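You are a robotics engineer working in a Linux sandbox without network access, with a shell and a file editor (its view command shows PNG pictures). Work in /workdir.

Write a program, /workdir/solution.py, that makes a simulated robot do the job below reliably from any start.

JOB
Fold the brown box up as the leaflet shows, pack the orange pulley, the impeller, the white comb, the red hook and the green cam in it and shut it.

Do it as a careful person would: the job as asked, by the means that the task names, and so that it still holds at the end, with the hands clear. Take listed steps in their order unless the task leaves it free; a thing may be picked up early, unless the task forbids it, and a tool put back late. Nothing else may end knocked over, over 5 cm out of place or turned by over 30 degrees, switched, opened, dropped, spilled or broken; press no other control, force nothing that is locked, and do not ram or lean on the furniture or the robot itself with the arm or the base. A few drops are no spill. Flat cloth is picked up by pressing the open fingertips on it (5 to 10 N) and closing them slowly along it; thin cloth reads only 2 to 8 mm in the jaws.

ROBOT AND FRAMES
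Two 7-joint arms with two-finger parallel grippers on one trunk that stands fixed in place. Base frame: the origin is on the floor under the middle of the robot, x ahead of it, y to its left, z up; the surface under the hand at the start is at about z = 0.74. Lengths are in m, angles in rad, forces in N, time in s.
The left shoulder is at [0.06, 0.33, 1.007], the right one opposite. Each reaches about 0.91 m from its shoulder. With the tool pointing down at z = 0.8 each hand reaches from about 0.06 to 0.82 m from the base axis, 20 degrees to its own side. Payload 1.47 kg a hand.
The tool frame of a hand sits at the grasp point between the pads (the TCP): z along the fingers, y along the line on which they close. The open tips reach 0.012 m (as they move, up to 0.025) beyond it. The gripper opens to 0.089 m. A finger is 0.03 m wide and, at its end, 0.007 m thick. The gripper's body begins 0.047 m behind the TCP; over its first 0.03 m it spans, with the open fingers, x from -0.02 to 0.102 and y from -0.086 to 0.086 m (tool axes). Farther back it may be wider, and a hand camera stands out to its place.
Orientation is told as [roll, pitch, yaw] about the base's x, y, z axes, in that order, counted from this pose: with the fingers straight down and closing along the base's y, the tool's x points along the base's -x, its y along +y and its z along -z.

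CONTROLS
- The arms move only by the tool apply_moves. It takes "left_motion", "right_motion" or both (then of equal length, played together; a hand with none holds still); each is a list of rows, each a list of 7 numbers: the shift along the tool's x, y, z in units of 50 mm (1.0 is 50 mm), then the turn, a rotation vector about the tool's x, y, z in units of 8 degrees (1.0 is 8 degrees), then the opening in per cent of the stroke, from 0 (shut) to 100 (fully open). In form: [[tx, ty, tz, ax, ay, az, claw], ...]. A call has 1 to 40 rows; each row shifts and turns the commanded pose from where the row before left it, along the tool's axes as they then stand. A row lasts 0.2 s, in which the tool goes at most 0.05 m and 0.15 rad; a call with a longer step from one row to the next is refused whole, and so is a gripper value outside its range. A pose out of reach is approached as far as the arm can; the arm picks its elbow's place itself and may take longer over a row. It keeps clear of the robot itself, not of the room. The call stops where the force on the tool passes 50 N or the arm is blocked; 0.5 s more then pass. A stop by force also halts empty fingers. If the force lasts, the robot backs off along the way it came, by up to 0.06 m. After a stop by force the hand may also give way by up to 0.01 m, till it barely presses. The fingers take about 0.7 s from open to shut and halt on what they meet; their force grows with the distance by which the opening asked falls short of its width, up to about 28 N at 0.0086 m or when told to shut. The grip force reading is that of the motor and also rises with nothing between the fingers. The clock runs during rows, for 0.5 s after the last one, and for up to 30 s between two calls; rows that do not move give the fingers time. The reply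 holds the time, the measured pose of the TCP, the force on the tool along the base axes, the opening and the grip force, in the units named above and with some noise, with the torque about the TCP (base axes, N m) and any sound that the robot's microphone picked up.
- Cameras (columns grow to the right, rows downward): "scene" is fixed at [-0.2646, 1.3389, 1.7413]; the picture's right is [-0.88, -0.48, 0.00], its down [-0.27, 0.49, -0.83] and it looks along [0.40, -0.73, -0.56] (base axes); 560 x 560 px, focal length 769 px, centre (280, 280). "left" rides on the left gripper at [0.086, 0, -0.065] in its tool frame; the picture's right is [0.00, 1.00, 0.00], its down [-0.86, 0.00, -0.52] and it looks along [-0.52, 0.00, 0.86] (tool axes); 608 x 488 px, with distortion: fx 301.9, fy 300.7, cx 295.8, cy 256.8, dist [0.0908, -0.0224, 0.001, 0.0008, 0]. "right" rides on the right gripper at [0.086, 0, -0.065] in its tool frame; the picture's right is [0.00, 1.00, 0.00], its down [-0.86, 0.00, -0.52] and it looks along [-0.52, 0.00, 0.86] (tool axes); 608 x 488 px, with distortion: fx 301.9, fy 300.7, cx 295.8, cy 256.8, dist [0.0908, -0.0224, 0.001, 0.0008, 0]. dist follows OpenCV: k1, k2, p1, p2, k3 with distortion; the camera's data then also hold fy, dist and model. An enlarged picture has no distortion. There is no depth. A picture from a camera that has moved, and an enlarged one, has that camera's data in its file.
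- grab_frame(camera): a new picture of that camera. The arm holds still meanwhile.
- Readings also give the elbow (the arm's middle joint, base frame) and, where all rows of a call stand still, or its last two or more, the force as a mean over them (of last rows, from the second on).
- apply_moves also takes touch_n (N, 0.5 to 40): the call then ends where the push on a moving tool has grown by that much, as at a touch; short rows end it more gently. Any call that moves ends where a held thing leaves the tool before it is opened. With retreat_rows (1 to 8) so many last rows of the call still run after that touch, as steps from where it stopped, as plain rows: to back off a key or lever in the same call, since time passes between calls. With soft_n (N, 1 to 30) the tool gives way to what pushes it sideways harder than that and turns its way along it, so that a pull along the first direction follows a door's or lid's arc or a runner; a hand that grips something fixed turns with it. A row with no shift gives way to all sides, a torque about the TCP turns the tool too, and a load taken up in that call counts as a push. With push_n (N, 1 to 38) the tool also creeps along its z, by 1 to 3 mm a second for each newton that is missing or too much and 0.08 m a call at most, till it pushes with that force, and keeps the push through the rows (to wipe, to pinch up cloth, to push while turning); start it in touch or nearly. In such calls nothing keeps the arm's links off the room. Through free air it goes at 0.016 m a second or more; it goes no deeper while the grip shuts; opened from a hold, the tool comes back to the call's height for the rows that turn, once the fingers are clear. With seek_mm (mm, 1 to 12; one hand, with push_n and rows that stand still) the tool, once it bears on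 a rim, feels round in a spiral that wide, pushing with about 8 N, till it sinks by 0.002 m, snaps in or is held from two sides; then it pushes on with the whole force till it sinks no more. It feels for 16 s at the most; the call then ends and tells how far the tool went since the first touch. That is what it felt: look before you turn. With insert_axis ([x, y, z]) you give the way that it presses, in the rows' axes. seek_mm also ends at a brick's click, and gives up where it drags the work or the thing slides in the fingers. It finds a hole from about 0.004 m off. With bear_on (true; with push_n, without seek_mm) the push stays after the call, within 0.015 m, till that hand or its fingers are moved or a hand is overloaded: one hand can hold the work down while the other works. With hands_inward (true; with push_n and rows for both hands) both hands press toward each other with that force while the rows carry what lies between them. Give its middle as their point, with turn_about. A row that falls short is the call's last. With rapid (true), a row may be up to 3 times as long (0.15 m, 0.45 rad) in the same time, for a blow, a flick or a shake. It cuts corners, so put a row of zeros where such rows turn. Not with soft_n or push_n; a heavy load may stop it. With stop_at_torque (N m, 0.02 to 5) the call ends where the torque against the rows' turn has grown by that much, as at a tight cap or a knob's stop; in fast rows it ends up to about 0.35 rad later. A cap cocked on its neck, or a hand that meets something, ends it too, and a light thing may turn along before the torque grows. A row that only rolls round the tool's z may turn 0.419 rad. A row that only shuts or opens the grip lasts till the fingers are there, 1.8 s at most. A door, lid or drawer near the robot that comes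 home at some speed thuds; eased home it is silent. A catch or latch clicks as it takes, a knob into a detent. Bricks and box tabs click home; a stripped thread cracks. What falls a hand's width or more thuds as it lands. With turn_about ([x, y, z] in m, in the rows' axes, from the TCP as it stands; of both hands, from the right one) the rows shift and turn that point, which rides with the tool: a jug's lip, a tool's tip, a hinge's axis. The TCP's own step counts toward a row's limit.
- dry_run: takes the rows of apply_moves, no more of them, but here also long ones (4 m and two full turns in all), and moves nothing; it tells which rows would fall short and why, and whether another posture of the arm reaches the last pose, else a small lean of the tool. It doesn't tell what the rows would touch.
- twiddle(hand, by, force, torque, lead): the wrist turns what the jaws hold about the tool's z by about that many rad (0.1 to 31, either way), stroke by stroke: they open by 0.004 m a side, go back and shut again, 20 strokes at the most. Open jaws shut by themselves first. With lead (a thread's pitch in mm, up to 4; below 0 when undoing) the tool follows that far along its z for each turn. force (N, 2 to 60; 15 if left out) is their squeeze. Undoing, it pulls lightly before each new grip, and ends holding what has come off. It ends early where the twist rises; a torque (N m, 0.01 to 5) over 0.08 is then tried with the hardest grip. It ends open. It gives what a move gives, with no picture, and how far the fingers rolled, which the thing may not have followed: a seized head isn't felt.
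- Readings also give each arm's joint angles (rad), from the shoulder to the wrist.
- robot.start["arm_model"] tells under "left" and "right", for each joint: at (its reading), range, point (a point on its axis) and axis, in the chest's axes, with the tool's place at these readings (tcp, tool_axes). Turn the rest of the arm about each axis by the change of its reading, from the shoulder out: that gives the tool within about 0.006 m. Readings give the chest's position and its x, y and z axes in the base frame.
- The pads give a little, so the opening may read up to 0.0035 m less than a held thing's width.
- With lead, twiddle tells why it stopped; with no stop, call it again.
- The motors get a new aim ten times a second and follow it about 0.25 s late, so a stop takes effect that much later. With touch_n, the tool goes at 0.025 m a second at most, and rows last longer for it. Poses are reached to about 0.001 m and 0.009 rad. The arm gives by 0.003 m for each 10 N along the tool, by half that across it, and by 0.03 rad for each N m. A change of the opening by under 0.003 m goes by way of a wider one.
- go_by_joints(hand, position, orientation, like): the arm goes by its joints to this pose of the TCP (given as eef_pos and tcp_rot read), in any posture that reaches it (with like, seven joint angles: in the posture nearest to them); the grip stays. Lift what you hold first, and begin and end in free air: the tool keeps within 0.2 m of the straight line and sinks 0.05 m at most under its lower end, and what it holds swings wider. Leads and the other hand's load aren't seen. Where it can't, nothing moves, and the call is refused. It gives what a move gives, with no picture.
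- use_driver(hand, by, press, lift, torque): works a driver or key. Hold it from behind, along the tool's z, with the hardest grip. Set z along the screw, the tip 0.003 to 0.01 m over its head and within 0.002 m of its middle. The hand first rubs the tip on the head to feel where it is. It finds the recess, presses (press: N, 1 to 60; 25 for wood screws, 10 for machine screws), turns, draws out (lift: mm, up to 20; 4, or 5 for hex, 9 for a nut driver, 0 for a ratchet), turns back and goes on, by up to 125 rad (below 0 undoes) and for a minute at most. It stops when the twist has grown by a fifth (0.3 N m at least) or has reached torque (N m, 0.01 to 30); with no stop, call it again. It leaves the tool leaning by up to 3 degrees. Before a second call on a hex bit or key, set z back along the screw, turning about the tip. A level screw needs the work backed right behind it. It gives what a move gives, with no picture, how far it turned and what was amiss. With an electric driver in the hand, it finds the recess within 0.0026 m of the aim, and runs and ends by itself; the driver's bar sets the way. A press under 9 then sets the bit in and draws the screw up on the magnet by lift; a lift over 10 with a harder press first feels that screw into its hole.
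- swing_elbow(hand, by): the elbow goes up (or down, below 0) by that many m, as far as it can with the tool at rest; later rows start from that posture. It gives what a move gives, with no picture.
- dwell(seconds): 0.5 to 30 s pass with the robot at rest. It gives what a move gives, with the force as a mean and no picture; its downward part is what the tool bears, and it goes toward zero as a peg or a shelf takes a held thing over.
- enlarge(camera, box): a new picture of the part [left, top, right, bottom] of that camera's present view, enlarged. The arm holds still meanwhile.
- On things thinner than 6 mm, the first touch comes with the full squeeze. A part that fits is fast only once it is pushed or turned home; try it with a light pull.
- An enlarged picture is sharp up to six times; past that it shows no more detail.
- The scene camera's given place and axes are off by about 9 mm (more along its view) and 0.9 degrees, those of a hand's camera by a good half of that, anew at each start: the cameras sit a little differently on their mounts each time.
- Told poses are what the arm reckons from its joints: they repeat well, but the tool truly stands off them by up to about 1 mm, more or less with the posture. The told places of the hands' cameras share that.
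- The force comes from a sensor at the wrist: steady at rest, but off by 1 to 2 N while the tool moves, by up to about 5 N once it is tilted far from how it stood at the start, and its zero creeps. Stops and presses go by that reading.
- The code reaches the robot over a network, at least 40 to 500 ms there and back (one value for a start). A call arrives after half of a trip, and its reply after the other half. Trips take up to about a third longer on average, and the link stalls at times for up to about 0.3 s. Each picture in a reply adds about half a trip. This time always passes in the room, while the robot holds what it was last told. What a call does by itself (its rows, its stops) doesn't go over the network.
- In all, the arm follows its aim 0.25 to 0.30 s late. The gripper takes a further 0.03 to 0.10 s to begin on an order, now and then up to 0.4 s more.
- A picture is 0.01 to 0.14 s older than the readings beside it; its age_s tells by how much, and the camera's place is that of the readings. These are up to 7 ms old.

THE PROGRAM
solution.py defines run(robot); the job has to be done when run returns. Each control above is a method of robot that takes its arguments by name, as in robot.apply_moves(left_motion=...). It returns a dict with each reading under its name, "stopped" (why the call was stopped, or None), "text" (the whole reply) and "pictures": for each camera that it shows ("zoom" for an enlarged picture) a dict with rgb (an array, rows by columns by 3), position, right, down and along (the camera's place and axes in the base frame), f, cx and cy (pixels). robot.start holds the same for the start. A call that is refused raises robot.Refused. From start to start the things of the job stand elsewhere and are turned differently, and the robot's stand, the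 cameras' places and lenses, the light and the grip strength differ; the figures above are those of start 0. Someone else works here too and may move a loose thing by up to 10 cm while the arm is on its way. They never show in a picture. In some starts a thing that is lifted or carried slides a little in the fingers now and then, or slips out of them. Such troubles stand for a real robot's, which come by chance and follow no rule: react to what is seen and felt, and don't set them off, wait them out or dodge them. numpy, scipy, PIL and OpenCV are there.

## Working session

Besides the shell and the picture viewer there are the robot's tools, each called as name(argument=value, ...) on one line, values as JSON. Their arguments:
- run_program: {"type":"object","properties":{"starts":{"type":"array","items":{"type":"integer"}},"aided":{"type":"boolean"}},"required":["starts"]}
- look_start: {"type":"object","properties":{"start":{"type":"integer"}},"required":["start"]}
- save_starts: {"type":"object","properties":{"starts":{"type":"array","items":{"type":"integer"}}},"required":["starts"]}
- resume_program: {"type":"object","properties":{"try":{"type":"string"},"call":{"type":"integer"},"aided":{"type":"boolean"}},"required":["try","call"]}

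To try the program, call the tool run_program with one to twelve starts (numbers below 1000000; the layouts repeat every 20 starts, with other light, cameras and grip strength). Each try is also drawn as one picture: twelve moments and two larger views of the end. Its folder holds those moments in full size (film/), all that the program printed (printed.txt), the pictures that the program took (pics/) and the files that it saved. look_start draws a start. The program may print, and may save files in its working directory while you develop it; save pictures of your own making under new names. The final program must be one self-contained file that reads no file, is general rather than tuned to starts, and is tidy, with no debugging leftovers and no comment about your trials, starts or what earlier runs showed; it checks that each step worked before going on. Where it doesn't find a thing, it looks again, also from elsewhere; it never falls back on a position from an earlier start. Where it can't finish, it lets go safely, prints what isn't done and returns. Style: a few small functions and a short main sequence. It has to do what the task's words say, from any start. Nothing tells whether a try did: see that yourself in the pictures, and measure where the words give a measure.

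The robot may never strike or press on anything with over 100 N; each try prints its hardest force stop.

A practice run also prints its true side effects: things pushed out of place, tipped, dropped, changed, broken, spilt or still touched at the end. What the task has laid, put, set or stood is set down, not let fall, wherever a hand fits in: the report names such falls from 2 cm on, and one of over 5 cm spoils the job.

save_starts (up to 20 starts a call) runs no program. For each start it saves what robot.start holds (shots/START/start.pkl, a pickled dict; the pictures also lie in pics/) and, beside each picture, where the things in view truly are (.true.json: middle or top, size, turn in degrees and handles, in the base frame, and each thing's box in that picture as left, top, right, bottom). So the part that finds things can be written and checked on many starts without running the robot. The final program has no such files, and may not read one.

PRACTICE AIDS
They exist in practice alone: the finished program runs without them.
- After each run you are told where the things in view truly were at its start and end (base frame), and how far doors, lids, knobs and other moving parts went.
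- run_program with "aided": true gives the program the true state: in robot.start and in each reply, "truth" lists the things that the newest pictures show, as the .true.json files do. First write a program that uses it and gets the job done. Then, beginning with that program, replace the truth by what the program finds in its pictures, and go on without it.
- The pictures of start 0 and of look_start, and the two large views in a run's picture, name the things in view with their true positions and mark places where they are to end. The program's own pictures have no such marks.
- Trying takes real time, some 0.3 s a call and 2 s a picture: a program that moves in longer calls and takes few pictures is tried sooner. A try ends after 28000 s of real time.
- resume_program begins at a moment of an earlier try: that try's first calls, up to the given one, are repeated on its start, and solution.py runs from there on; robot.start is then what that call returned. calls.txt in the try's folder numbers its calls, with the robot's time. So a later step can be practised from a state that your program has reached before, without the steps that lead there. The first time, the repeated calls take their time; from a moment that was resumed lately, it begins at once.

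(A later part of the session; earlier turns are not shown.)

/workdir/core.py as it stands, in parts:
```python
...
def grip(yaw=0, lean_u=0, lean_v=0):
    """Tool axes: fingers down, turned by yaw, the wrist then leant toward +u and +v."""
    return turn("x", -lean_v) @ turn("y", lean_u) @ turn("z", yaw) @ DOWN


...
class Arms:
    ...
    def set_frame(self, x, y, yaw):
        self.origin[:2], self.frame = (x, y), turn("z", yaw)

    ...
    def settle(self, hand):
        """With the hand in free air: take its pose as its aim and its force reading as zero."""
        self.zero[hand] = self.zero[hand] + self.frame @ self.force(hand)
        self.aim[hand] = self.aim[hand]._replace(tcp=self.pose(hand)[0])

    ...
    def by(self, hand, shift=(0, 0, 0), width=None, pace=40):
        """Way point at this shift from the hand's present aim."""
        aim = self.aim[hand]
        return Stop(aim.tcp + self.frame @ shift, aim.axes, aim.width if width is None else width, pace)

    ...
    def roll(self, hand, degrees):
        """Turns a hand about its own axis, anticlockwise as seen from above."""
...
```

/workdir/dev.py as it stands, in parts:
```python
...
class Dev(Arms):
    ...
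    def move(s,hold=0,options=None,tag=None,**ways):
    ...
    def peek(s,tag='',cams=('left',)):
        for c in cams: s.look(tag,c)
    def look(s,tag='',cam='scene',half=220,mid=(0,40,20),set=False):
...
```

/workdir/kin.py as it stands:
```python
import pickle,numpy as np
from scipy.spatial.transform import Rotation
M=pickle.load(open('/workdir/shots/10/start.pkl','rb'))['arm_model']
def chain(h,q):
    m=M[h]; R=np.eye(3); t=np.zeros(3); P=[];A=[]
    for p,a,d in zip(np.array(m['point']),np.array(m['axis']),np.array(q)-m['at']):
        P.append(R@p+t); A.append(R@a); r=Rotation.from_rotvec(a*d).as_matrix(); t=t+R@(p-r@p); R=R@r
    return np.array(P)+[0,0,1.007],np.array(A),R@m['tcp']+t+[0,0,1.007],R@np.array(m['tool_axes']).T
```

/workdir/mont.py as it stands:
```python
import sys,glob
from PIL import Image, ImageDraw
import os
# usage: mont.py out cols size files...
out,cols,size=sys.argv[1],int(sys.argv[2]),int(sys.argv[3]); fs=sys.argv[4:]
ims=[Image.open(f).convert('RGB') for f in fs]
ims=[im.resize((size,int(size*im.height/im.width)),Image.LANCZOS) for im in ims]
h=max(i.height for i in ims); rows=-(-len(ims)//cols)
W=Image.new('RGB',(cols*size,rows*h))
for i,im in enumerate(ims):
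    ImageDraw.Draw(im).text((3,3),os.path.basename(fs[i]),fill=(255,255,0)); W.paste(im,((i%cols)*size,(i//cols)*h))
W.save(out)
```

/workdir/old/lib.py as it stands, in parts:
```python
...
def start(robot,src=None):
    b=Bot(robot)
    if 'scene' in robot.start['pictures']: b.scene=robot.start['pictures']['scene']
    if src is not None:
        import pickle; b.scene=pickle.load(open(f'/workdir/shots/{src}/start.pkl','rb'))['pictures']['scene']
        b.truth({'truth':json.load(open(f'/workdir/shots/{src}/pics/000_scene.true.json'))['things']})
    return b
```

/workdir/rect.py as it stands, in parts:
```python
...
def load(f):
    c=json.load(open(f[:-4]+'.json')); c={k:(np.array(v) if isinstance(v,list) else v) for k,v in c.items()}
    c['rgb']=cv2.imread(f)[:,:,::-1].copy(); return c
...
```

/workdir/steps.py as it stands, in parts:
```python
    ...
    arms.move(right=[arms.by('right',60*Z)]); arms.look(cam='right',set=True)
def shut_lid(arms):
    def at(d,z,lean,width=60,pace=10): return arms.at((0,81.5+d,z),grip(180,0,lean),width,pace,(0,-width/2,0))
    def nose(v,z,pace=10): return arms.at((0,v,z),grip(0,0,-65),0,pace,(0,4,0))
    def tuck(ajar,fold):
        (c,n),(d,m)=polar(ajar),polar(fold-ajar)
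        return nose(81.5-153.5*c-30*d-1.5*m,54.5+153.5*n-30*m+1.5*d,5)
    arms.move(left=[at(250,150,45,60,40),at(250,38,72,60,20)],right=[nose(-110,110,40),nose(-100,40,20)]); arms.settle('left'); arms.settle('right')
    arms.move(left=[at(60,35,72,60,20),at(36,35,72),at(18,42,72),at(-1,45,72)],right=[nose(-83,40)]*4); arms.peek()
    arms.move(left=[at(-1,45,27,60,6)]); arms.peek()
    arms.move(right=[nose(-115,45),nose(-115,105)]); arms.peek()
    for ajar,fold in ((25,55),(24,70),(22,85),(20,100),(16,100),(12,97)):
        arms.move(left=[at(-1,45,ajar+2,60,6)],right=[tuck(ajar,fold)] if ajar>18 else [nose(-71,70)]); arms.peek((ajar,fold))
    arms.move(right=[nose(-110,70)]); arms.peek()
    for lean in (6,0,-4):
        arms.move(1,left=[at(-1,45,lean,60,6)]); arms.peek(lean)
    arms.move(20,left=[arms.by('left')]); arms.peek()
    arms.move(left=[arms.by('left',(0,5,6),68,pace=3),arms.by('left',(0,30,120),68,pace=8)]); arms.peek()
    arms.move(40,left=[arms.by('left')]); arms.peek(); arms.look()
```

View /workdir/runs/052_start10/film.png

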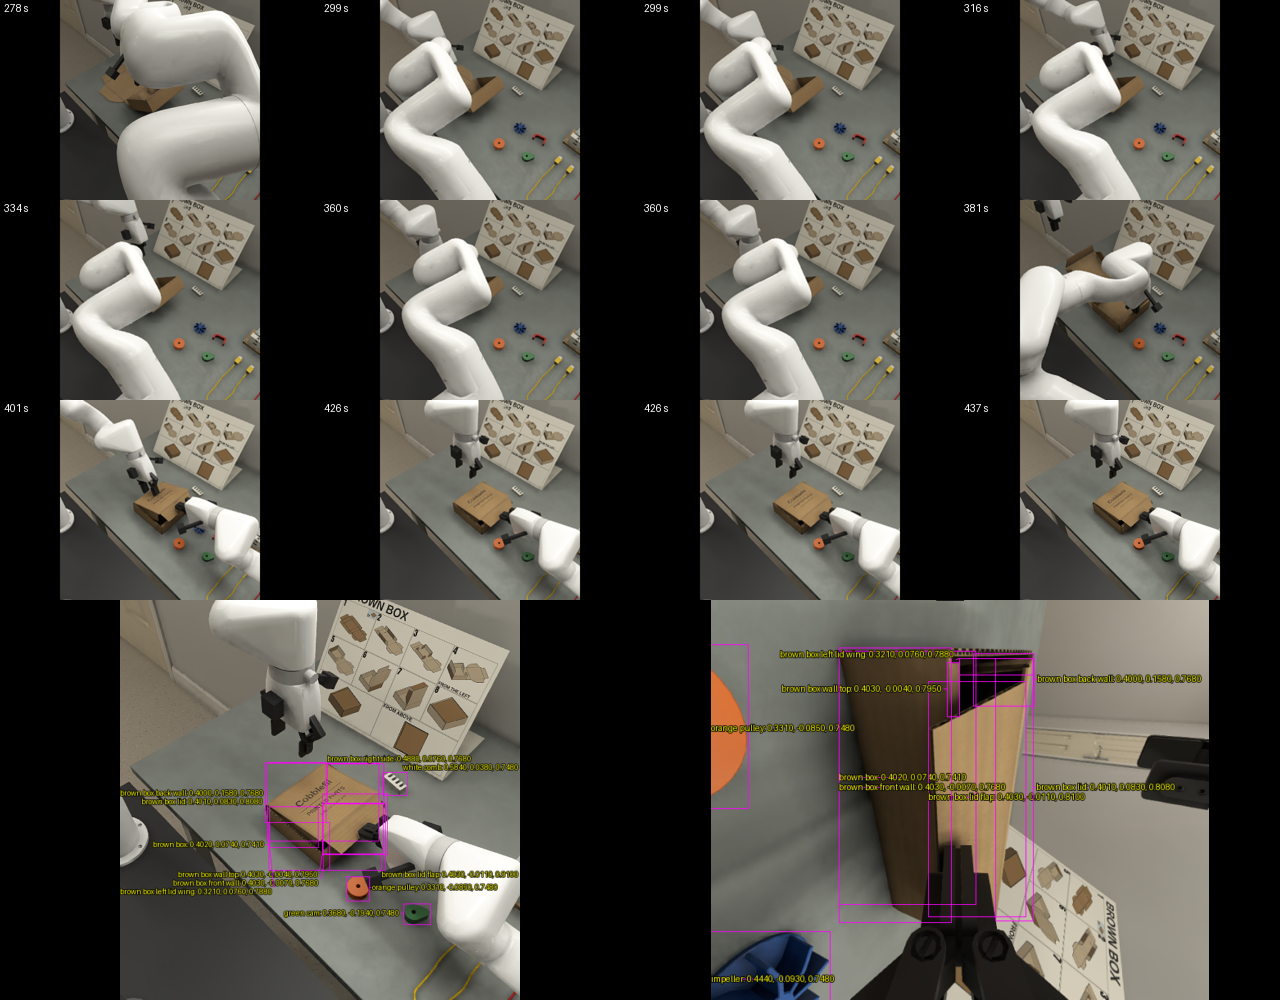

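```bash
cd /workdir; python - <<'E'
s=open('steps.py').read()
i=s.index('def shut_lid')
s=s[:i]+'''def shut_lid(arms):
    def at(d,z,lean,width=60,pace=10): return arms.at((0,81.5+d,z),grip(180,0,lean),width,pace,(0,-width/2,0))
    def face(v,z,lean=0,pace=10): return arms.at((0,v,z),grip(90,0,lean),0,pace,(-15,0,0))
    arms.move(left=[at(250,150,45,60,40),at(250,38,72,60,20)],right=[face(-110,110,-25,40),face(-100,40,-25,20)]); arms.settle('left'); arms.settle('right')
    arms.move(left=[at(60,35,72,60,20),at(36,35,72),at(18,42,72),at(-1,45,72)],right=[face(-83,40,-25)]*4); arms.peek()
    arms.move(left=[at(-1,45,29,60,6)]); arms.peek()
    arms.move(right=[face(-115,45,-25),face(-115,60)]); arms.peek()
    for v in (-100,-90,-80,-70):
        arms.move(right=[face(v,60,0,4)]); arms.peek(v)
    for lean in (23,19,15):
        arms.move(left=[at(-1,45,lean,60,6)]); arms.peek(lean)
    arms.move(right=[face(-95,62),face(-95,50,-20),face(-83,45,-20)]); arms.peek()
    for lean in (6,0,-4):
        arms.move(1,left=[at(-1,45,lean,60,6)]); arms.peek(lean)
    arms.move(20,left=[arms.by('left')]); arms.peek()
    arms.move(left=[arms.by('left',(0,5,6),68,pace=3),arms.by('left',(0,30,120),68,pace=8)]); arms.peek()
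    arms.move(right=[face(-100,50,-20),face(-100,150,-20)]); arms.peek()
    arms.move(40,left=[arms.by('left')]); arms.peek(); arms.look()
'''
open('steps.py','w').write(s)
E
cat > solution.py <<'E'
import sys; sys.path.insert(0,'/workdir')
from dev import *
from steps import *
def run(robot):
    a=Dev(robot,10,(402,86,1))
    a.hide=('lfe','rfe','fw','iw','wt','ls','rs','lbe','rbe')
    shut_lid(a)
E
```

```text
(no output)
```

resume_program(try="052_start10", call=167, aided=true)

```text
start 10: the program ran to its end; ended at 436 s after 39 calls; force stops 0; side effects: none; picture: runs/053_start10/film.png
truly, at the start (base frame, m): brown box middle [0.4, 0.18, 0.741], turned 1.0 degrees; orange pulley middle [0.331, -0.085, 0.748], turned 23.0 degrees; brown box inside top [0.4, 0.182, 0.743], turned 1.0 degrees; impeller middle [0.444, -0.093, 0.748], turned 101.0 degrees; white comb middle [0.584, 0.038, 0.748], turned -97.0 degrees; red hook middle [0.455, -0.177, 0.748], turned 105.0 degrees; green cam middle [0.368, -0.194, 0.748], turned -44.0 degrees; brown box right side middle [0.513, 0.182, 0.741], turned to -0.0 degrees (shut 90.0, open 0.0); brown box right back ear middle [0.511, 0.29, 0.741], turned to 0.0 degrees (shut 90.0, open 0.0); brown box back wall middle [0.398, 0.288, 0.741], turned to -0.0 degrees (shut 90.0, open 0.0); yellow plug middle [0.434, -0.276, 0.745], turned -90.0 degrees; brown box right front ear middle [0.516, 0.075, 0.741], turned to -0.0 degrees (shut 90.0, open 0.0); brown box right lid wing middle [0.498, 0.397, 0.741], turned to 0.0 degrees (shut 90.0, open 0.0); brown box front wall middle [0.403, 0.072, 0.741], turned to -0.0 degrees (shut 90.0, open 0.0); yellow plug middle [0.434, -0.324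, 0.745], turned -90.0 degrees; brown box lid middle [0.396, 0.391, 0.741], turned to 0.0 degrees (shut 90.0, open 0.0)
truly, at the end (base frame, m): brown box middle [0.402, 0.088, 0.741], turned 1.0 degrees; orange pulley middle [0.331, -0.085, 0.748], turned 23.0 degrees; impeller middle [0.444, -0.093, 0.748], turned 101.0 degrees; white comb middle [0.584, 0.038, 0.748], turned -97.0 degrees; red hook middle [0.455, -0.177, 0.748], turned 105.0 degrees; green cam middle [0.368, -0.194, 0.748], turned -44.0 degrees; brown box wall top middle [0.404, 0.01, 0.795], turned to 82.9 degrees (shut 90.0, open 0.0); brown box front wall middle [0.404, 0.006, 0.768], turned to 89.5 degrees (shut 90.0, open 0.0); brown box inner wall middle [0.404, 0.013, 0.769], turned to 96.3 degrees (shut 90.0, open 0.0); brown box lid flap middle [0.404, 0.017, 0.766], turned to 87.6 degrees (shut 90.0, open 0.0); brown box lid middle [0.402, 0.093, 0.791], turned to 92.6 degrees (shut 90.0, open 0.0); brown box back wall middle [0.401, 0.17, 0.768], turned to 89.9 degrees (shut 90.0, open 0.0); brown box right front ear middle [0.461, 0.011, 0.768], turned to 89.6 degrees (shut 90.0, open 0.0); brown box right back ear middle [0.459, 0.167, 0.768], turned to 89.6 degrees (shut 90.0, open 0.0); brown box left lid wing middle [0.322, 0.089, 0.771], turned to 93.4 degrees (shut 90.0, open 0.0); brown box right lid wing middle [0.483, 0.092, 0.771], turned to 93.5 degrees (shut 90.0, open 0.0)
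truly, parts that move: brown box right side turns from 90 (shut) to 0 (open) degrees: -0 at the start, -0 to 89.5 on the way, 89.5 at the end; brown box right back ear turns from 90 (shut) to 0 (open) degrees: 0 at the start, 0 to 90.1 on the way, 89.6 at the end; brown box back wall turns from 90 (shut) to 0 (open) degrees: -0 at the start, -0 to 90.5 on the way, 89.9 at the end; brown box right front ear turns from 90 (shut) to 0 (open) degrees: -0 at the start, -0 to 90 on the way, 89.6 at the end; brown box right lid wing turns from 90 (shut) to 0 (open) degrees: 0 at the start, 0 to 94 on the way, 93.5 at the end; brown box front wall turns from 90 (shut) to 0 (open) degrees: -0 at the start, -0 to 90.5 on the way, 89.5 at the end; brown box lid turns from 90 (shut) to 0 (open) degrees: 0 at the start, -0.1 to 92.6 on the way, 92.6 at the end; brown box left lid wing turns from 90 (shut) to 0 (open) degrees: 93.9 at the start, 93.4 to 93.9 on the way, 93.4 at the end
[385.3] shut_lid:90 L(-0.2 320.8 67.1) e(-0 -1 1) F(0 -0 0) w59.7 R(0.1 -114.1 32.8) e(0 -0 -1) F(-0 -0 -0)
[389.5] shut_lid:91 L(-0.2 72.1 75.7) e(-0 1 2) F(0 4 1) w59.9 R(0.2 -98.0 33.3) e(0 -1 -0) F(-0 -3 -0)
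   LOOK  ([0.0, 1.0, 8.0], 1.0, 5) bw90 llw94 l19 rlw94
[391.7] shut_lid:92 L(-1.2 54.8 60.9) e(-1 0 1) F(-2 5 0) w60.8
   LOOK  ([-1.0, -2.0, 2.0], 1.0, 0) bw90 l67 lf62
[394.3] shut_lid:93 R(0.4 -129.6 59.9) e(0 1 -0) F(-0 0 0)
   LOOK  ([-0.0, -10.0, 1.0], 1.0, 0) bw90 l65 lf62
[396.3] shut_lid:95 R(-0.1 -115.0 59.5) e(-0 0 -1) F(-0 -2 0)
   LOOK -100 ([-0.0, -10.0, 1.0], 1.0, 0) bw90 l64 lf70
[397.9] shut_lid:95 R(0.0 -105.0 59.5) e(-0 0 -1) F(0 -2 0)
   LOOK -90 ([-0.0, -10.0, 1.0], 1.0, 0) bw90 l62 lf86
[399.5] shut_lid:95 R(-0.1 -95.0 59.6) e(-0 0 -0) F(0 -2 0)
   LOOK -80 ([-0.0, -10.0, 1.0], 1.0, 0) bw90 l63 lf100
[401.1] shut_lid:95 R(-0.1 -85.1 59.7) e(-0 -0 -0) F(-1 -2 0)
   LOOK -70 ([-0.0, -10.0, 1.0], 1.0, 0) bw90 l63 lf113
[402.3] shut_lid:97 L(0.2 53.0 60.8) e(0 0 4) F(-1 1 5) w60.8
   LOOK 23 ([-0.0, -10.0, 1.0], 1.0, 0) bw86 l73 lf109
[403.5] shut_lid:97 L(0.8 51.6 58.9) e(1 -0 4) F(-0 0 4) w61.6
   LOOK 19 ([1.0, -8.0, 1.0], 1.0, 0) bw86 l76 lf107
[404.6] shut_lid:97 L(0.7 51.5 57.2) e(1 -0 4) F(-1 2 7) w62.4
   LOOK 15 ([1.0, -7.0, 1.0], 1.0, 0) bw86 l78 lf106
[407.2] shut_lid:98 R(0.4 -99.2 40.3) e(0 -2 0) F(-1 -5 2)
   LOOK  ([1.0, -2.0, 1.0], 1.0, 0) bw90 l77 lf98
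[408.8] shut_lid:100 L(-0.0 52.0 50.6) e(-0 1 2) F(-1 3 2) w61.6
   LOOK 6 ([-0.0, -2.0, 1.0], 1.0, 0) bw90 l86 lf94
[410.2] shut_lid:100 L(0.0 51.7 47.4) e(0 1 2) F(-1 4 3) w62.4
   LOOK 0 ([-0.0, -2.0, 1.0], 1.0, 0) bw90 llw93 l91 lf89
[412.2] shut_lid:100 L(0.2 52.0 45.8) e(0 2 2) F(0 5 4) w63.2
   LOOK -4 ([-0.0, -2.0, 1.0], 1.0, 0) bw90 llw93 l92 lf88
[417.4] shut_lid:101 L(0.2 52.0 45.9) e(0 2 2) F(0 5 4) w63.2
   LOOK  ([-0.0, -2.0, 1.0], 1.0, 0) bw90 llw93 l92 lf88
[422.0] shut_lid:102 L(-0.8 80.7 166.8) e(-1 0 2) F(-0 0 -0) w68.0
   LOOK  ([0.0, 2.0, 1.0], 1.0, 0) llw93 l93 lf88 rlw94
[425.4] shut_lid:103 R(-0.2 -113.2 145.2) e(-0 1 0) F(0 0 -0)
   LOOK  ([0.0, 2.0, 1.0], 1.0, 0) bw90 l93 lf88
[435.3] shut_lid:104 L(-0.8 80.8 166.5) e(-1 0 2) F(-0 0 -0) w68.0
   LOOK  ([0.0, 2.0, 1.0], 1.0, 0) bw90 l93 lf88
   LOOK  ([0.0, 2.0, 1.0], 1.0, 0) bw90 l93 lf88
```

```bash
cd /workdir
cat top.py rect.py; python mont.py pics/a.png 5 380 $(for i in $(seq 0 19); do echo shots/$i/pics/000_scene.png; done)
python - <<'E'
import json,pickle,numpy as np
for i in range(20):
    T=json.load(open(f'/workdir/shots/{i}/pics/000_scene.true.json'))['things']
    s=pickle.load(open(f'/workdir/shots/{i}/start.pkl','rb'))
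    b=[t for t in T if t['name']=='brown box']
    print(i,b and (b[0]['centre'],b[0]['size'],b[0]['yaw'],b[0]['foot_top_z']),s['left_eef_pos'],s['right_eef_pos'],s['chest position'],[t['size'] for t in T if t['name'] in('impeller','white comb')])
E
```

```text
import pickle,json,numpy as np,cv2
from rect import project
s=0.0025; xs=np.arange(0.9,0.05,-s); ys=np.arange(0.62,-0.38,-s)
P=np.stack(np.broadcast_arrays(xs[:,None],ys[None,:],0.742),-1)
tiles=[]
for k in range(20):
    c=pickle.load(open(f'shots/{k}/start.pkl','rb'))['pictures']['scene']; m=project(c,P).astype(np.float32)
    im=cv2.remap(c['rgb'],m[...,0]-.5,m[...,1]-.5,cv2.INTER_LINEAR)
    for x in np.arange(0.1,0.9,0.1):
        for y in np.arange(-0.3,0.61,0.1): cv2.circle(im,(int((0.62-y)/s),int((0.9-x)/s)),3 if abs(y)<1e-6 and abs(x-0.4)<1e-6 else 1,(255,255,0),-1)
    cv2.putText(im,str(k),(5,20),0,0.7,(0,255,0),2); tiles.append(im)
cv2.imwrite('pics/a.png',np.vstack([np.hstack(tiles[i:i+5]) for i in range(0,20,5)])[:,:,::-1])
import json,numpy as np,cv2
def load(f):
    c=json.load(open(f[:-4]+'.json')); c={k:(np.array(v) if isinstance(v,list) else v) for k,v in c.items()}
    c['rgb']=cv2.imread(f)[:,:,::-1].copy(); return c
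def project(c,P):
    d=P-c['position']; z=d@c['along']; x=d@c['right']/z; y=d@c['down']/z
    if 'dist' in c:
        k1,k2,p1,p2,k3=c['dist']; r=x*x+y*y; g=1+k1*r+k2*r*r+k3*r**3
        x,y=x*g+2*p1*x*y+p2*(r+2*x*x), y*g+p1*(r+2*y*y)+2*p2*x*y
    return np.stack([c['f']*x+c['cx'],c.get('fy',c['f'])*y+c['cy']],-1)
if __name__=='__main__':
    cen=np.array([0.484,0.125,0.743]); y=np.radians(2); U=np.array([np.cos(y),np.sin(y),0]); V=np.array([-np.sin(y),np.cos(y),0])
    s=0.0003
    vs=np.arange(-0.21,0.35,s); us=np.arange(-0.15,0.02,s)
    P=cen+us[:,None,None]*U+vs[None,:,None]*V
    out=np.zeros(P.shape,np.uint8)
    for f,(a,b) in zip(['003','007','010'],[(-1,-0.03),(-0.03,0.15),(0.15,1)]):
        c=load(f'runs/003_start12/pics/{f}_zoom.png'); m=project(c,P).astype(np.float32)
        im=cv2.remap(c['rgb'],m[...,0]-.5,m[...,1]-.5,cv2.INTER_CUBIC); k=(vs>=a)&(vs<b); out[:,k]=im[:,k]
    for v in range(-200,350,10):
        x=int(round((v/1000+0.21)/s)); cv2.line(out,(x,0),(x,out.shape[0] if v%50==0 else 10),(255,255,0),1)
        if v%50==0: cv2.putText(out,str(v),(x+2,22),0,0.5,(255,255,255))
    for u in range(-150,20,10):
        x=int(round((u/1000+0.15)/s)); cv2.line(out,(0,x),(out.shape[1] if u%50==0 else 10,x),(255,255,0),1)
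    cv2.imwrite('pics/a.png',out[:,:,::-1])
0 ([0.451, 0.135, 0.741], [0.173, 0.163, 0.003], 33.0, [0.74, 0.743]) [0.4492, 0.1109, 0.9886] [0.5285, -0.229, 0.9791] [-0.0, 0.0, 1.007] [[0.048, 0.046, 0.017], [0.054, 0.022, 0.016]]
1 ([0.345, 0.199, 0.741], [0.173, 0.163, 0.003], 8.0, [0.74, 0.743]) [0.5722, 0.3303, 0.9822] [0.6013, -0.2347, 0.9746] [-0.0, 0.0001, 1.0071] [[0.048, 0.046, 0.017]]
2 ([0.393, 0.109, 0.741], [0.173, 0.163, 0.003], -2.0, [0.74, 0.743]) [0.4534, 0.0933, 0.9753] [0.4027, -0.2281, 1.0508] [0.0001, 0.0002, 1.007] [[0.048, 0.046, 0.017], [0.054, 0.022, 0.016]]
3 ([0.453, 0.187, 0.741], [0.173, 0.163, 0.003], -35.0, [0.74, 0.743]) [0.3972, 0.2371, 1.0608] [0.4397, -0.1427, 1.0298] [0.0001, -0.0001, 1.0071] [[0.048, 0.046, 0.017], [0.054, 0.022, 0.016]]
4 ([0.388, 0.153, 0.741], [0.173, 0.163, 0.003], -24.0, [0.74, 0.743]) [0.4284, 0.1752, 1.0364] [0.4265, -0.18, 1.0633] [0.0, -0.0001, 1.007] [[0.048, 0.046, 0.017], [0.054, 0.022, 0.016]]
5 ([0.384, 0.047, 0.741], [0.173, 0.163, 0.003], 15.0, [0.74, 0.743]) [0.4592, 0.0578, 0.9952] [0.5009, -0.4326, 0.9958] [0.0001, -0.0001, 1.0069] [[0.048, 0.046, 0.017], [0.054, 0.022, 0.016]]
6 ([0.407, 0.04, 0.741], [0.173, 0.163, 0.003], -26.0, [0.74, 0.743]) [0.4963, 0.1014, 0.9785] [0.4502, -0.4165, 1.0814] [-0.0001, 0.0001, 1.007] [[0.048, 0.046, 0.017], [0.054, 0.022, 0.016]]
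7 ([0.488, 0.058, 0.741], [0.173, 0.163, 0.003], -26.0, [0.74, 0.743]) [0.3787, 0.0983, 1.0767] [0.4765, -0.3404, 1.0041] [-0.0001, -0.0004, 1.007] [[0.048, 0.046, 0.017], [0.054, 0.022, 0.016]]
8 ([0.545, 0.174, 0.741], [0.173, 0.163, 0.003], 1.0, [0.74, 0.743]) [0.4265, 0.1818, 1.0008] [0.5, -0.1949, 0.9886] [-0.0, 0.0, 1.007] [[0.048, 0.046, 0.017], [0.054, 0.022, 0.016]]
9 ([0.364, 0.045, 0.741], [0.173, 0.163, 0.003], -5.0, [0.74, 0.743]) [0.6047, 0.2457, 0.9886] [0.4708, -0.2771, 1.0069] [-0.0, 0.0001, 1.007] [[0.048, 0.046, 0.017], [0.054, 0.022, 0.016]]
10 ([0.4, 0.18, 0.741], [0.173, 0.163, 0.003], 1.0, [0.74, 0.743]) [0.4833, 0.2284, 0.9967] [0.4098, -0.2153, 1.0359] [-0.0, -0.0001, 1.0069] [[0.048, 0.046, 0.017], [0.054, 0.022, 0.016]]
11 ([0.378, 0.123, 0.741], [0.173, 0.163, 0.003], 18.0, [0.74, 0.743]) [0.4536, 0.0923, 1.0089] [0.4425, -0.2544, 1.0036] [0.0001, -0.0, 1.007] [[0.048, 0.046, 0.017], [0.054, 0.022, 0.016]]
12 ([0.484, 0.125, 0.741], [0.173, 0.163, 0.003], 2.0, [0.74, 0.743]) [0.3736, 0.1174, 1.0674] [0.4168, -0.1996, 1.0308] [0.0, 0.0001, 1.007] [[0.048, 0.046, 0.017], [0.054, 0.022, 0.016]]
13 ([0.464, 0.165, 0.741], [0.173, 0.163, 0.003], 27.0, [0.74, 0.743]) [0.4262, 0.1787, 1.0552] [0.5981, -0.2267, 0.9849] [-0.0, 0.0001, 1.007] [[0.048, 0.046, 0.017], [0.054, 0.022, 0.016]]
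14 ([0.465, 0.085, 0.741], [0.173, 0.163, 0.003], 6.0, [0.74, 0.743]) [0.4572, 0.0704, 0.9973] [0.3802, -0.2636, 1.0726] [-0.0002, 0.0001, 1.007] [[0.048, 0.046, 0.017], [0.054, 0.022, 0.016]]
15 ([0.429, 0.127, 0.741], [0.173, 0.163, 0.003], 30.0, [0.74, 0.743]) [0.4367, 0.1531, 1.0662] [0.4374, -0.1513, 1.0378] [-0.0001, -0.0, 1.0069] [[0.048, 0.046, 0.017], [0.054, 0.022, 0.016]]
16 ([0.469, 0.123, 0.741], [0.173, 0.163, 0.003], 17.0, [0.74, 0.743]) [0.4079, 0.2184, 1.0814] [0.5721, -0.2843, 1.0059] [0.0002, 0.0001, 1.0068] [[0.048, 0.046, 0.017], [0.054, 0.022, 0.016]]
17 ([0.333, 0.153, 0.741], [0.173, 0.163, 0.003], 7.0, [0.74, 0.743]) [0.4156, 0.2032, 1.0813] [0.4294, -0.1729, 1.0097] [0.0, 0.0002, 1.0071] [[0.048, 0.046, 0.017], [0.054, 0.022, 0.016]]
18 ([0.367, 0.132, 0.741], [0.173, 0.163, 0.003], -18.0, [0.74, 0.743]) [0.4202, 0.1938, 1.0647] [0.4055, -0.2231, 1.0796] [0.0, 0.0001, 1.0069] [[0.048, 0.046, 0.017], [0.054, 0.022, 0.016]]
19 ([0.44, 0.177, 0.741], [0.173, 0.163, 0.003], 5.0, [0.74, 0.743]) [0.4357, 0.1566, 1.0066] [0.5716, -0.3217, 0.9878] [-0.0001, -0.0001, 1.0068] [[0.048, 0.046, 0.017], [0.054, 0.022, 0.016]]
```

View /workdir/pics/a.png

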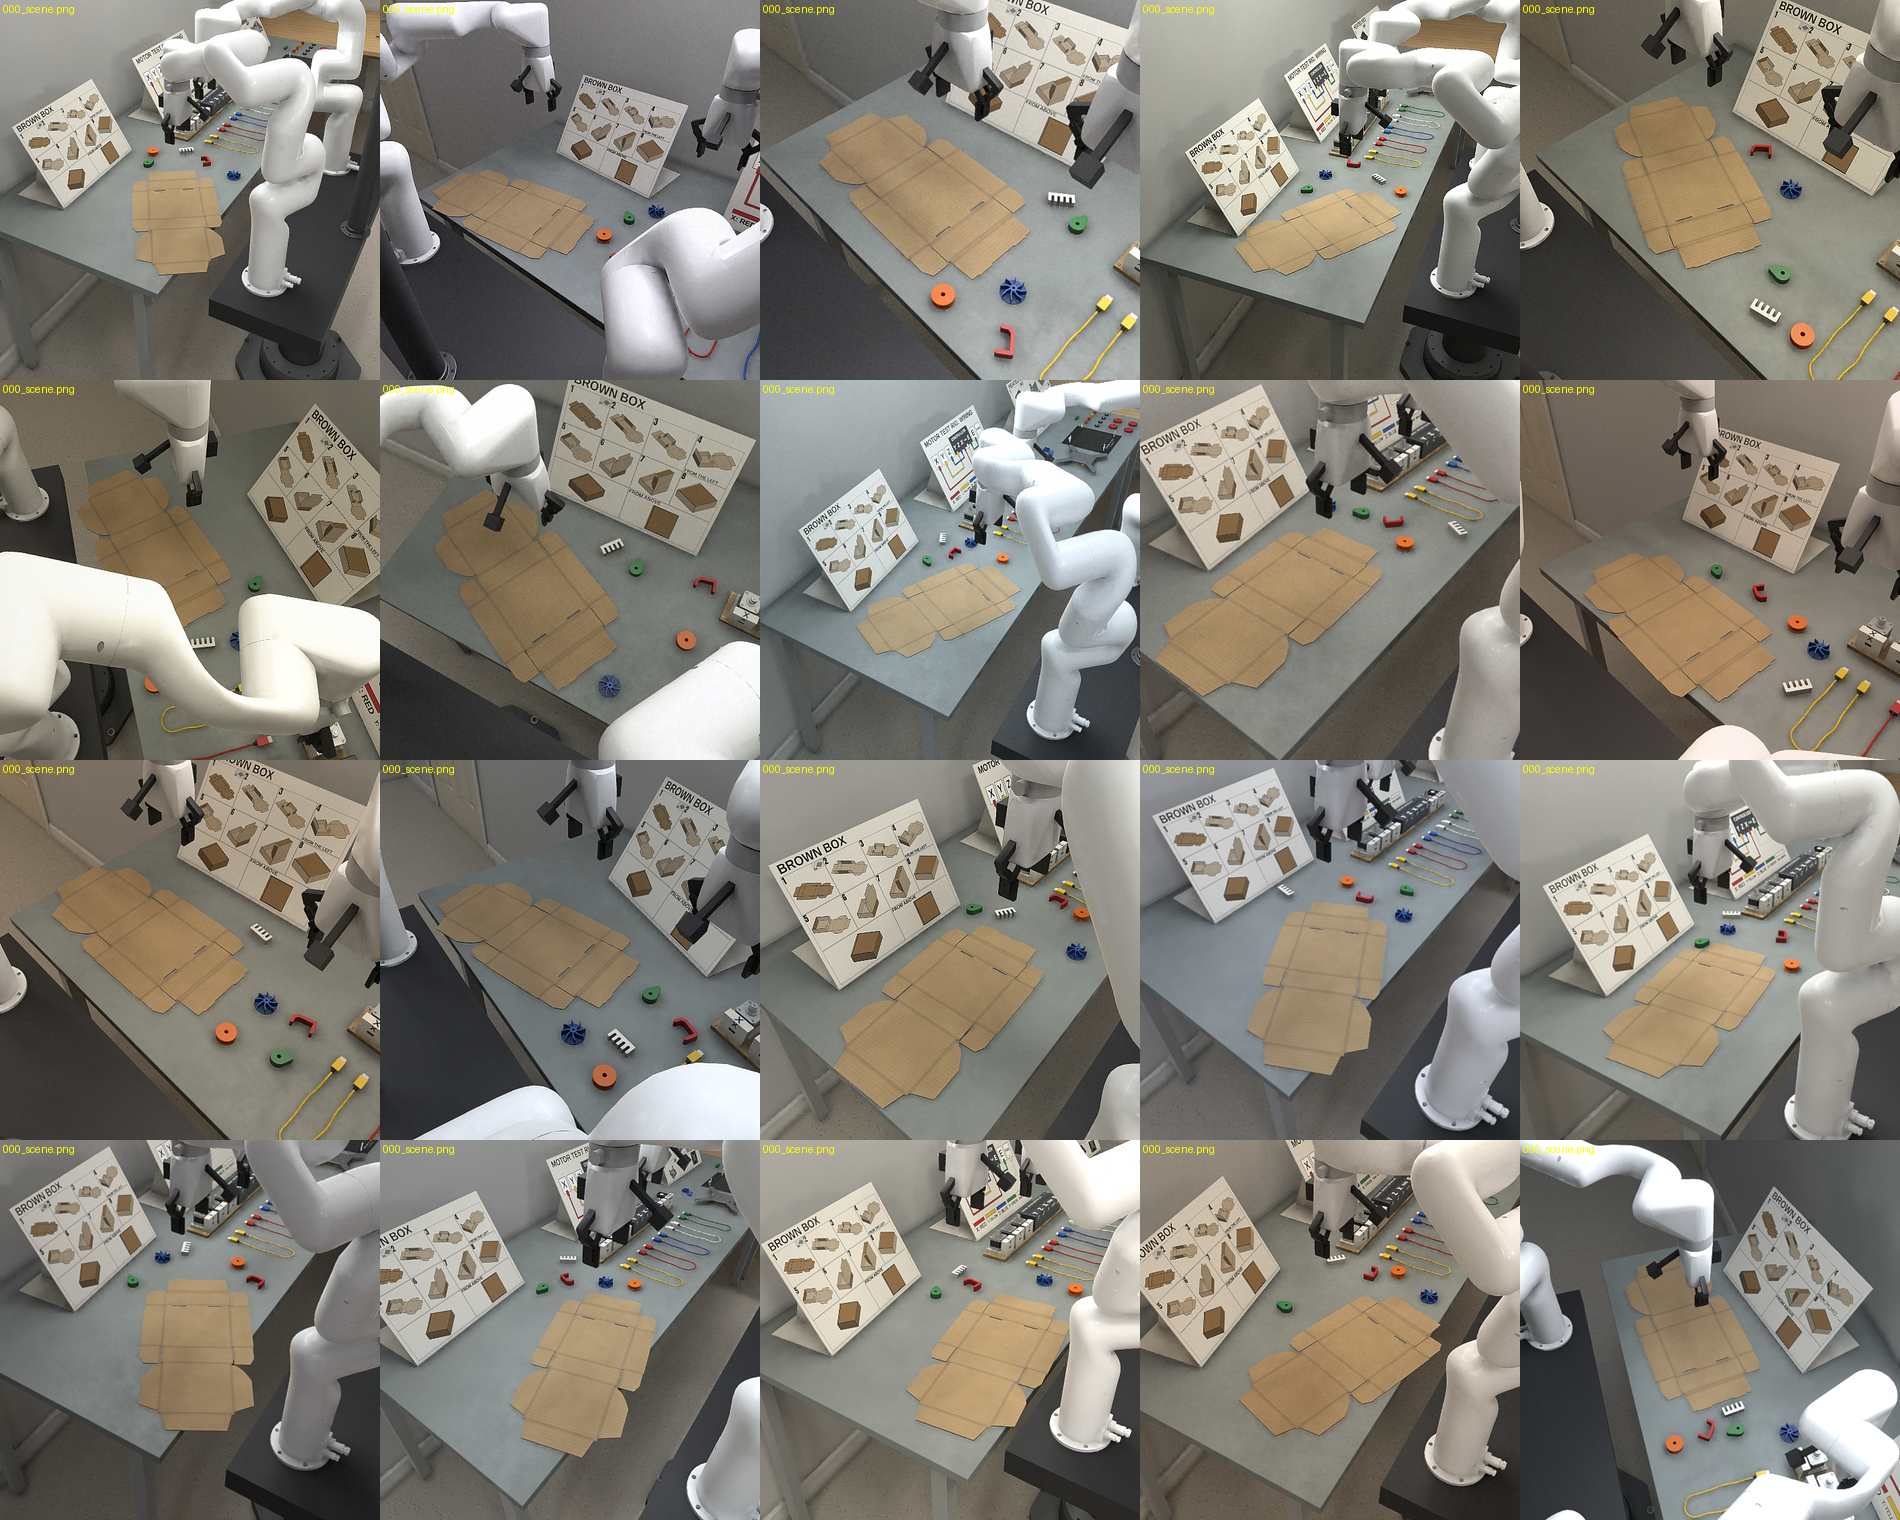

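```bash
cd /workdir; python top.py; python - <<'E'
import json,numpy as np
for i in range(20):
    T=json.load(open(f'/workdir/shots/{i}/pics/000_scene.true.json'))['things']
    P={}
    for c in ('scene','left','right'):
        for t in json.load(open(f'/workdir/shots/{i}/pics/000_{c}.true.json'))['things']:
            if t['name'] in('impeller','white comb','orange pulley','red hook','green cam','brown box'): P[t['name']]=t
    print(i,' '.join(f"{n.split()[-1][:4]}({t['centre'][0]*1000:.0f},{t['centre'][1]*1000:.0f})" for n,t in sorted(P.items())),P['brown box']['yaw'])
E
```

```text
0 box(451,135) cam(654,-28) impe(348,-99) pull(684,-104) hook(481,-138) comb(577,-171) 33.0
1 box(345,199) cam(511,-55) impe(588,-104) pull(404,-43) hook(350,-123) 8.0
2 box(393,109) cam(546,-144) impe(341,-149) pull(243,-71) hook(260,-201) comb(573,-81) -2.0
3 box(453,187) cam(616,67) impe(592,-48) pull(310,-36) hook(522,-156) comb(404,-88) -35.0
4 box(388,153) cam(356,-126) impe(541,-4) pull(287,-236) hook(582,122) comb(275,-160) -24.0
5 box(384,47) cam(597,-88) impe(511,-220) pull(296,-266) hook(627,-237) comb(424,-206) 15.0
6 box(407,40) cam(591,-126) impe(311,-192) pull(479,-297) hook(624,-285) comb(610,-50) -26.0
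7 box(488,58) cam(673,-47) impe(594,-224) pull(452,-194) hook(614,-134) comb(693,-187) -26.0
8 box(545,174) cam(590,-121) impe(681,-95) pull(432,-76) hook(504,-142) comb(361,-205) 1.0
9 box(364,45) cam(554,135) impe(509,-207) pull(537,-132) hook(565,-4) comb(393,-231) -5.0
10 box(400,180) cam(368,-194) impe(444,-93) pull(331,-85) hook(455,-177) comb(584,38) 1.0
11 box(378,123) cam(470,-122) impe(281,-107) pull(272,-216) hook(460,-224) comb(341,-178) 18.0
12 box(484,125) cam(625,-98) impe(330,-125) pull(388,-263) hook(466,-276) comb(549,-136) 2.0
13 box(464,165) cam(431,-175) impe(382,-68) pull(598,-103) hook(512,-70) comb(715,48) 27.0
14 box(465,85) cam(587,-72) impe(568,-180) pull(319,-97) hook(413,-224) comb(605,-264) 6.0
15 box(429,127) cam(677,68) impe(670,-76) pull(463,-165) hook(380,-111) comb(633,-150) 30.0
16 box(469,123) cam(727,42) impe(589,-108) pull(507,-147) hook(693,-47) comb(763,-142) 17.0
17 box(333,153) cam(589,69) impe(360,-155) pull(263,-148) hook(526,-20) comb(594,-63) 7.0
18 box(367,132) cam(616,118) impe(300,-114) pull(418,-170) hook(482,-127) comb(602,-133) -18.0
19 box(440,177) cam(461,-102) impe(587,-146) pull(309,-96) hook(395,-82) comb(474,-47) 5.0
```

View /workdir/pics/a.png

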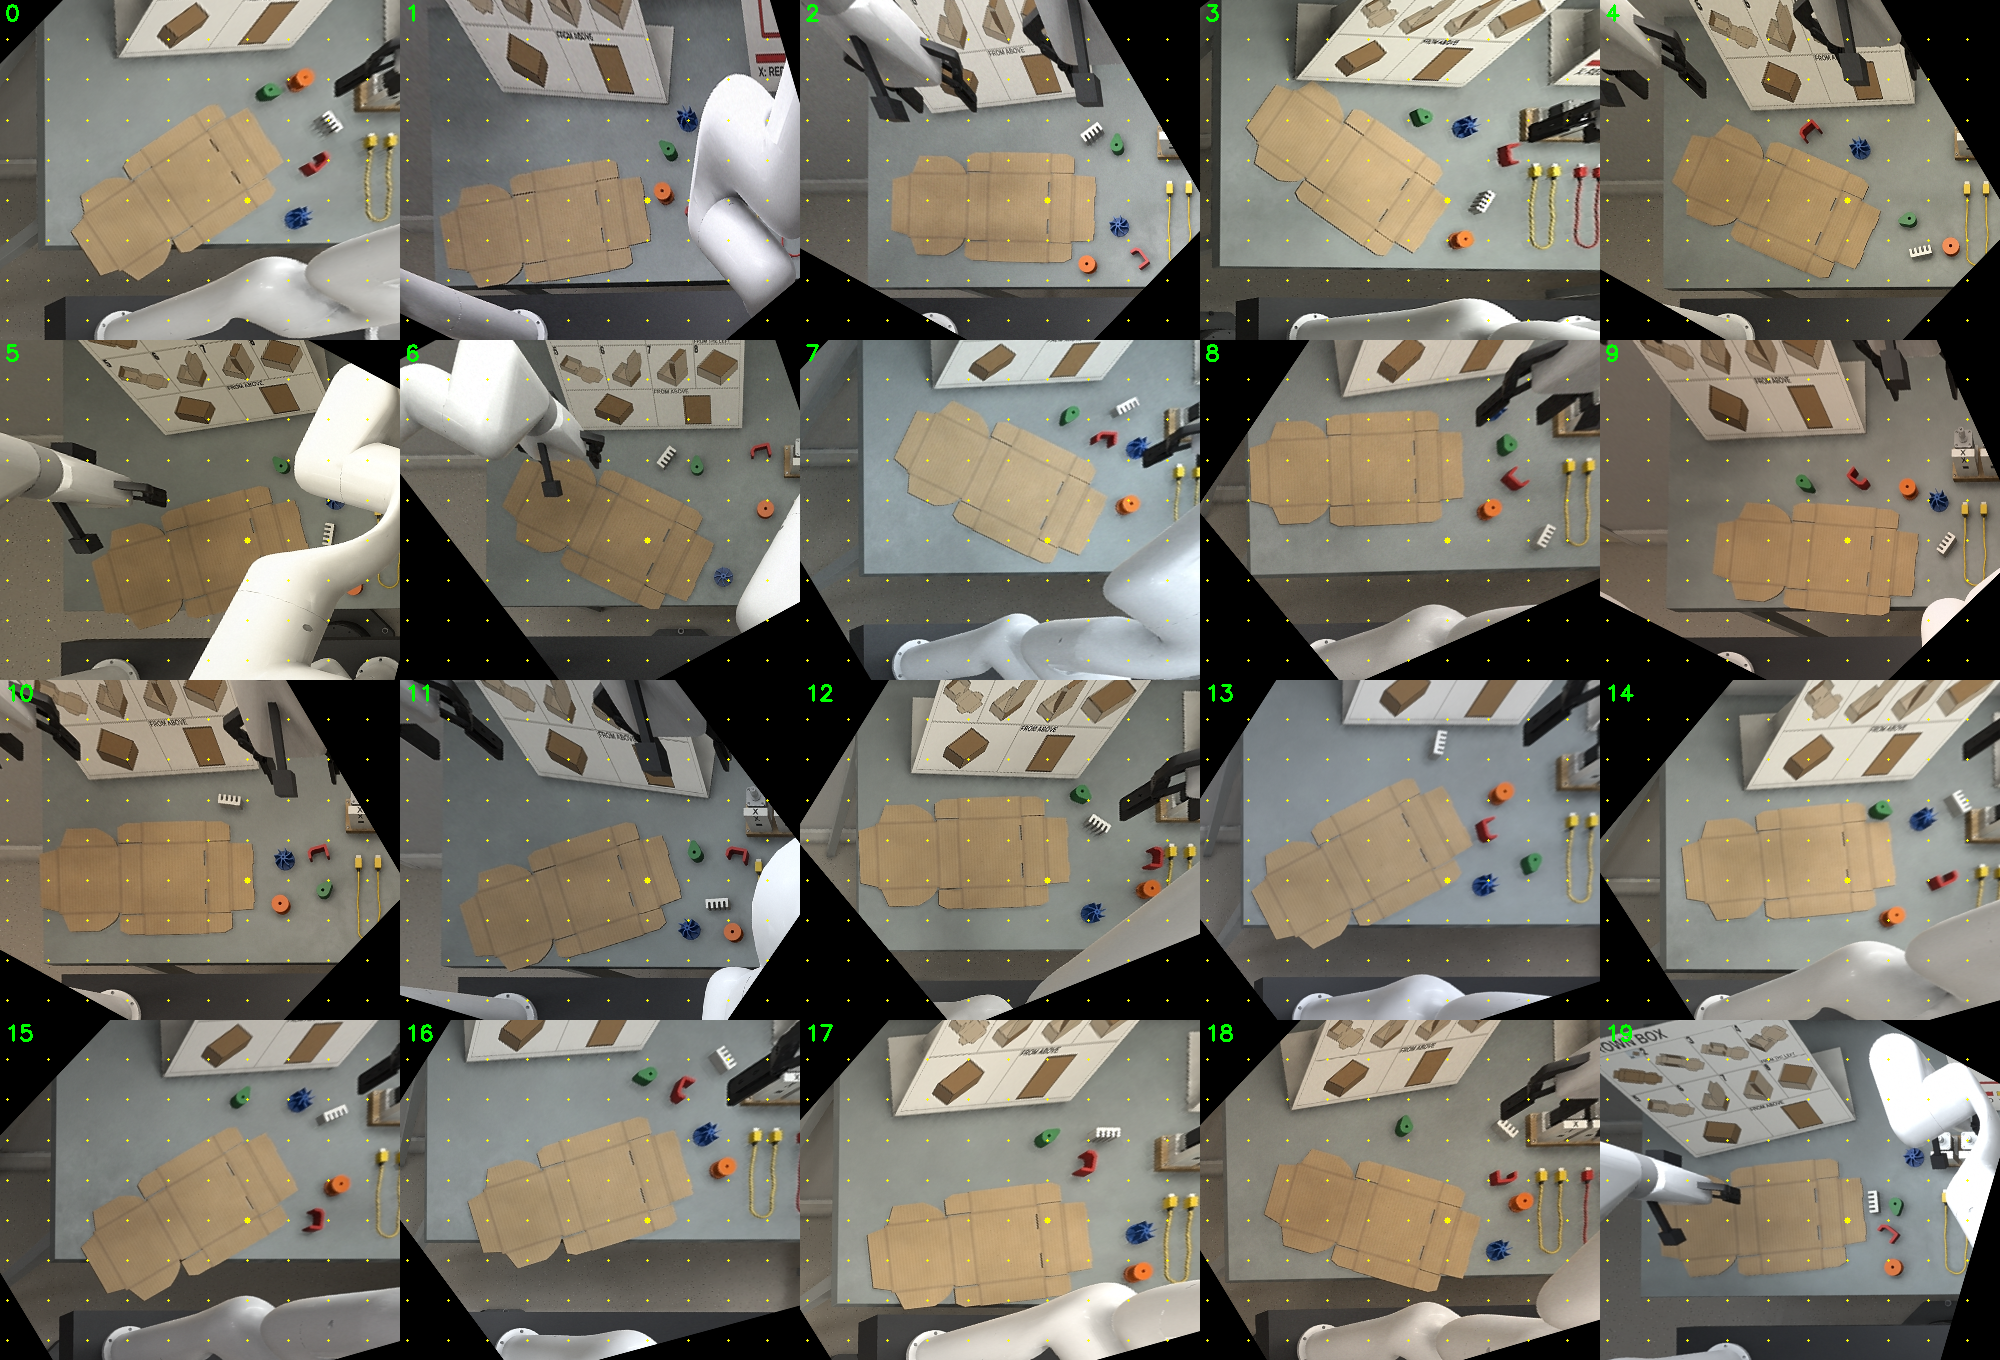

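```bash
cd /workdir; cat geo.py | head -40; cat runs/053_start10/pics/*_left.json | head -c 900; echo; python -c "
import pickle
s=pickle.load(open('shots/10/start.pkl','rb')); print(s.keys()); print({k:(v if k!='rgb' else v.shape) for k,v in s['pictures']['left'].items()})"; grep -n "def " kin.py
```

```text
import json,numpy as np,collections
acc=collections.defaultdict(list)
for s in range(20):
    T={}
    for c in ['scene','left','right']:
        for t in json.load(open(f'shots/{s}/pics/000_{c}.true.json'))['things']: T[t['name']]=t
    b=T['brown box']; y=np.radians(b['yaw']); c=np.array(b['centre'])
    R=np.array([[np.cos(y),np.sin(y),0],[-np.sin(y),np.cos(y),0],[0,0,1]])
    for n,t in T.items():
        if n.startswith('brown box ') and 'pivot' in t:
            acc[n].append(np.r_[R@(np.array(t['centre'])-c),R@(np.array(t['pivot'])-c),R@np.array(t['axis']), R@(np.array(t.get('handles',[c])[0])-c)])
        if n in('box leaflet','wiring chart'): print(s,n,t['centre'],t['yaw'], b['centre'], b['yaw'])
np.set_printoptions(precision=4,suppress=True,linewidth=200)
for n,a in acc.items(): print(n,len(a),np.mean(a,0))
{"position": [0.4858, 0.2405, 0.8422], "right": [0.0043, -0.3081, 0.9514], "down": [-0.8645, 0.477, 0.1584], "along": [-0.5027, -0.8231, -0.2643], "f": 301.9, "cx": 295.8, "cy": 256.8, "fy": 300.7, "dist": [0.0908, -0.0224, 0.001, 0.0008, 0], "model": "radial", "age_s": 0.035}{"position": [0.486, 0.1828, 0.8759], "right": [0.0157, -0.8743, 0.485], "down": [-0.8595, 0.236, 0.4533], "along": [-0.5108, -0.4241, -0.7478], "f": 301.9, "cx": 295.8, "cy": 256.8, "fy": 300.7, "dist": [0.0908, -0.0224, 0.001, 0.0008, 0], "model": "radial", "age_s": 0.018}{"position": [0.4864, 0.1825, 0.8759], "right": [0.0134, -0.8728, 0.488], "down": [-0.8597, 0.2392, 0.4514],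 "along": [-0.5106, -0.4256, -0.7471], "f": 301.9, "cx": 295.8, "cy": 256.8, "fy": 300.7, "dist": [0.0908, -0.0224, 0.001, 0.0008, 0], "model": "radial", "age_s": 0.024}{"position": [0.4866, 0.1833, 0.8766], "right": [0.0132, -0.8713, 0.490
dict_keys(['stopped', 'text', 't', 'left_eef_pos', 'left_tcp_rot', 'left_wrist_force', 'left_moment', 'left_width', 'left_grasp_force', 'left_joint angles', 'left_elbow', 'right_eef_pos', 'right_tcp_rot', 'right_wrist_force', 'right_moment', 'right_width', 'right_grasp_force', 'right_joint angles', 'right_elbow', 'chest position', 'chest axes', 'pictures', 'arm_model'])
{'position': array([0.3971, 0.2278, 1.0613]), 'right': array([-0.0032,  1.    ,  0.    ]), 'down': array([0.8552, 0.0027, 0.5183]), 'along': array([ 0.5183,  0.0017, -0.8552]), 'f': 301.9, 'cx': 295.8, 'cy': 256.8, 'fy': 300.7, 'dist': array([ 0.0908, -0.0224,  0.001 ,  0.0008,  0.    ]), 'model': 'radial', 'age_s': 0.029, 'rgb': (488, 608, 3)}
4:def chain(h,q):
```

```bash
cd /workdir; cat > solution.py <<'E'
import sys; sys.path.insert(0,'/workdir')
from dev import *
from steps import *
def run(robot):
    a=Dev(robot); a.verbose=False; shots=[]
    true=a.origin.copy(),a.frame.copy(); a.set_frame(0,0,0)
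    def snap(h):
        r=robot.grab_frame(camera=h); shots.append((h,r['pictures'][h],r.get('truth')))
    def go(**w): a.move(**{h:[a.at(p,ax,88)] for h,(p,ax) in w.items()})
    go(left=((400,190,300),grip(0,15)),right=((400,-300,300),grip(0,15)))
    snap('left'); snap('right')
    go(left=((400,190,280),grip(0))); a.roll('left',180)
    go(left=((440,200,250),grip(180,-10))); snap('left')
    go(left=((400,480,280),grip(180)),right=((400,0,300),grip(0,15,-10))); snap('right')
    go(right=((420,-50,280),grip(0))); a.roll('right',-180)
    go(right=((440,50,250),grip(180,-10,-10))); snap('right')
    go(right=((420,-100,250),grip(180))); a.roll('right',180)
    go(right=((440,-120,200),grip(0,10))); snap('right')
    pickle.dump(shots,open('shots.pkl','wb'))
E
```

```text
(no output)
```

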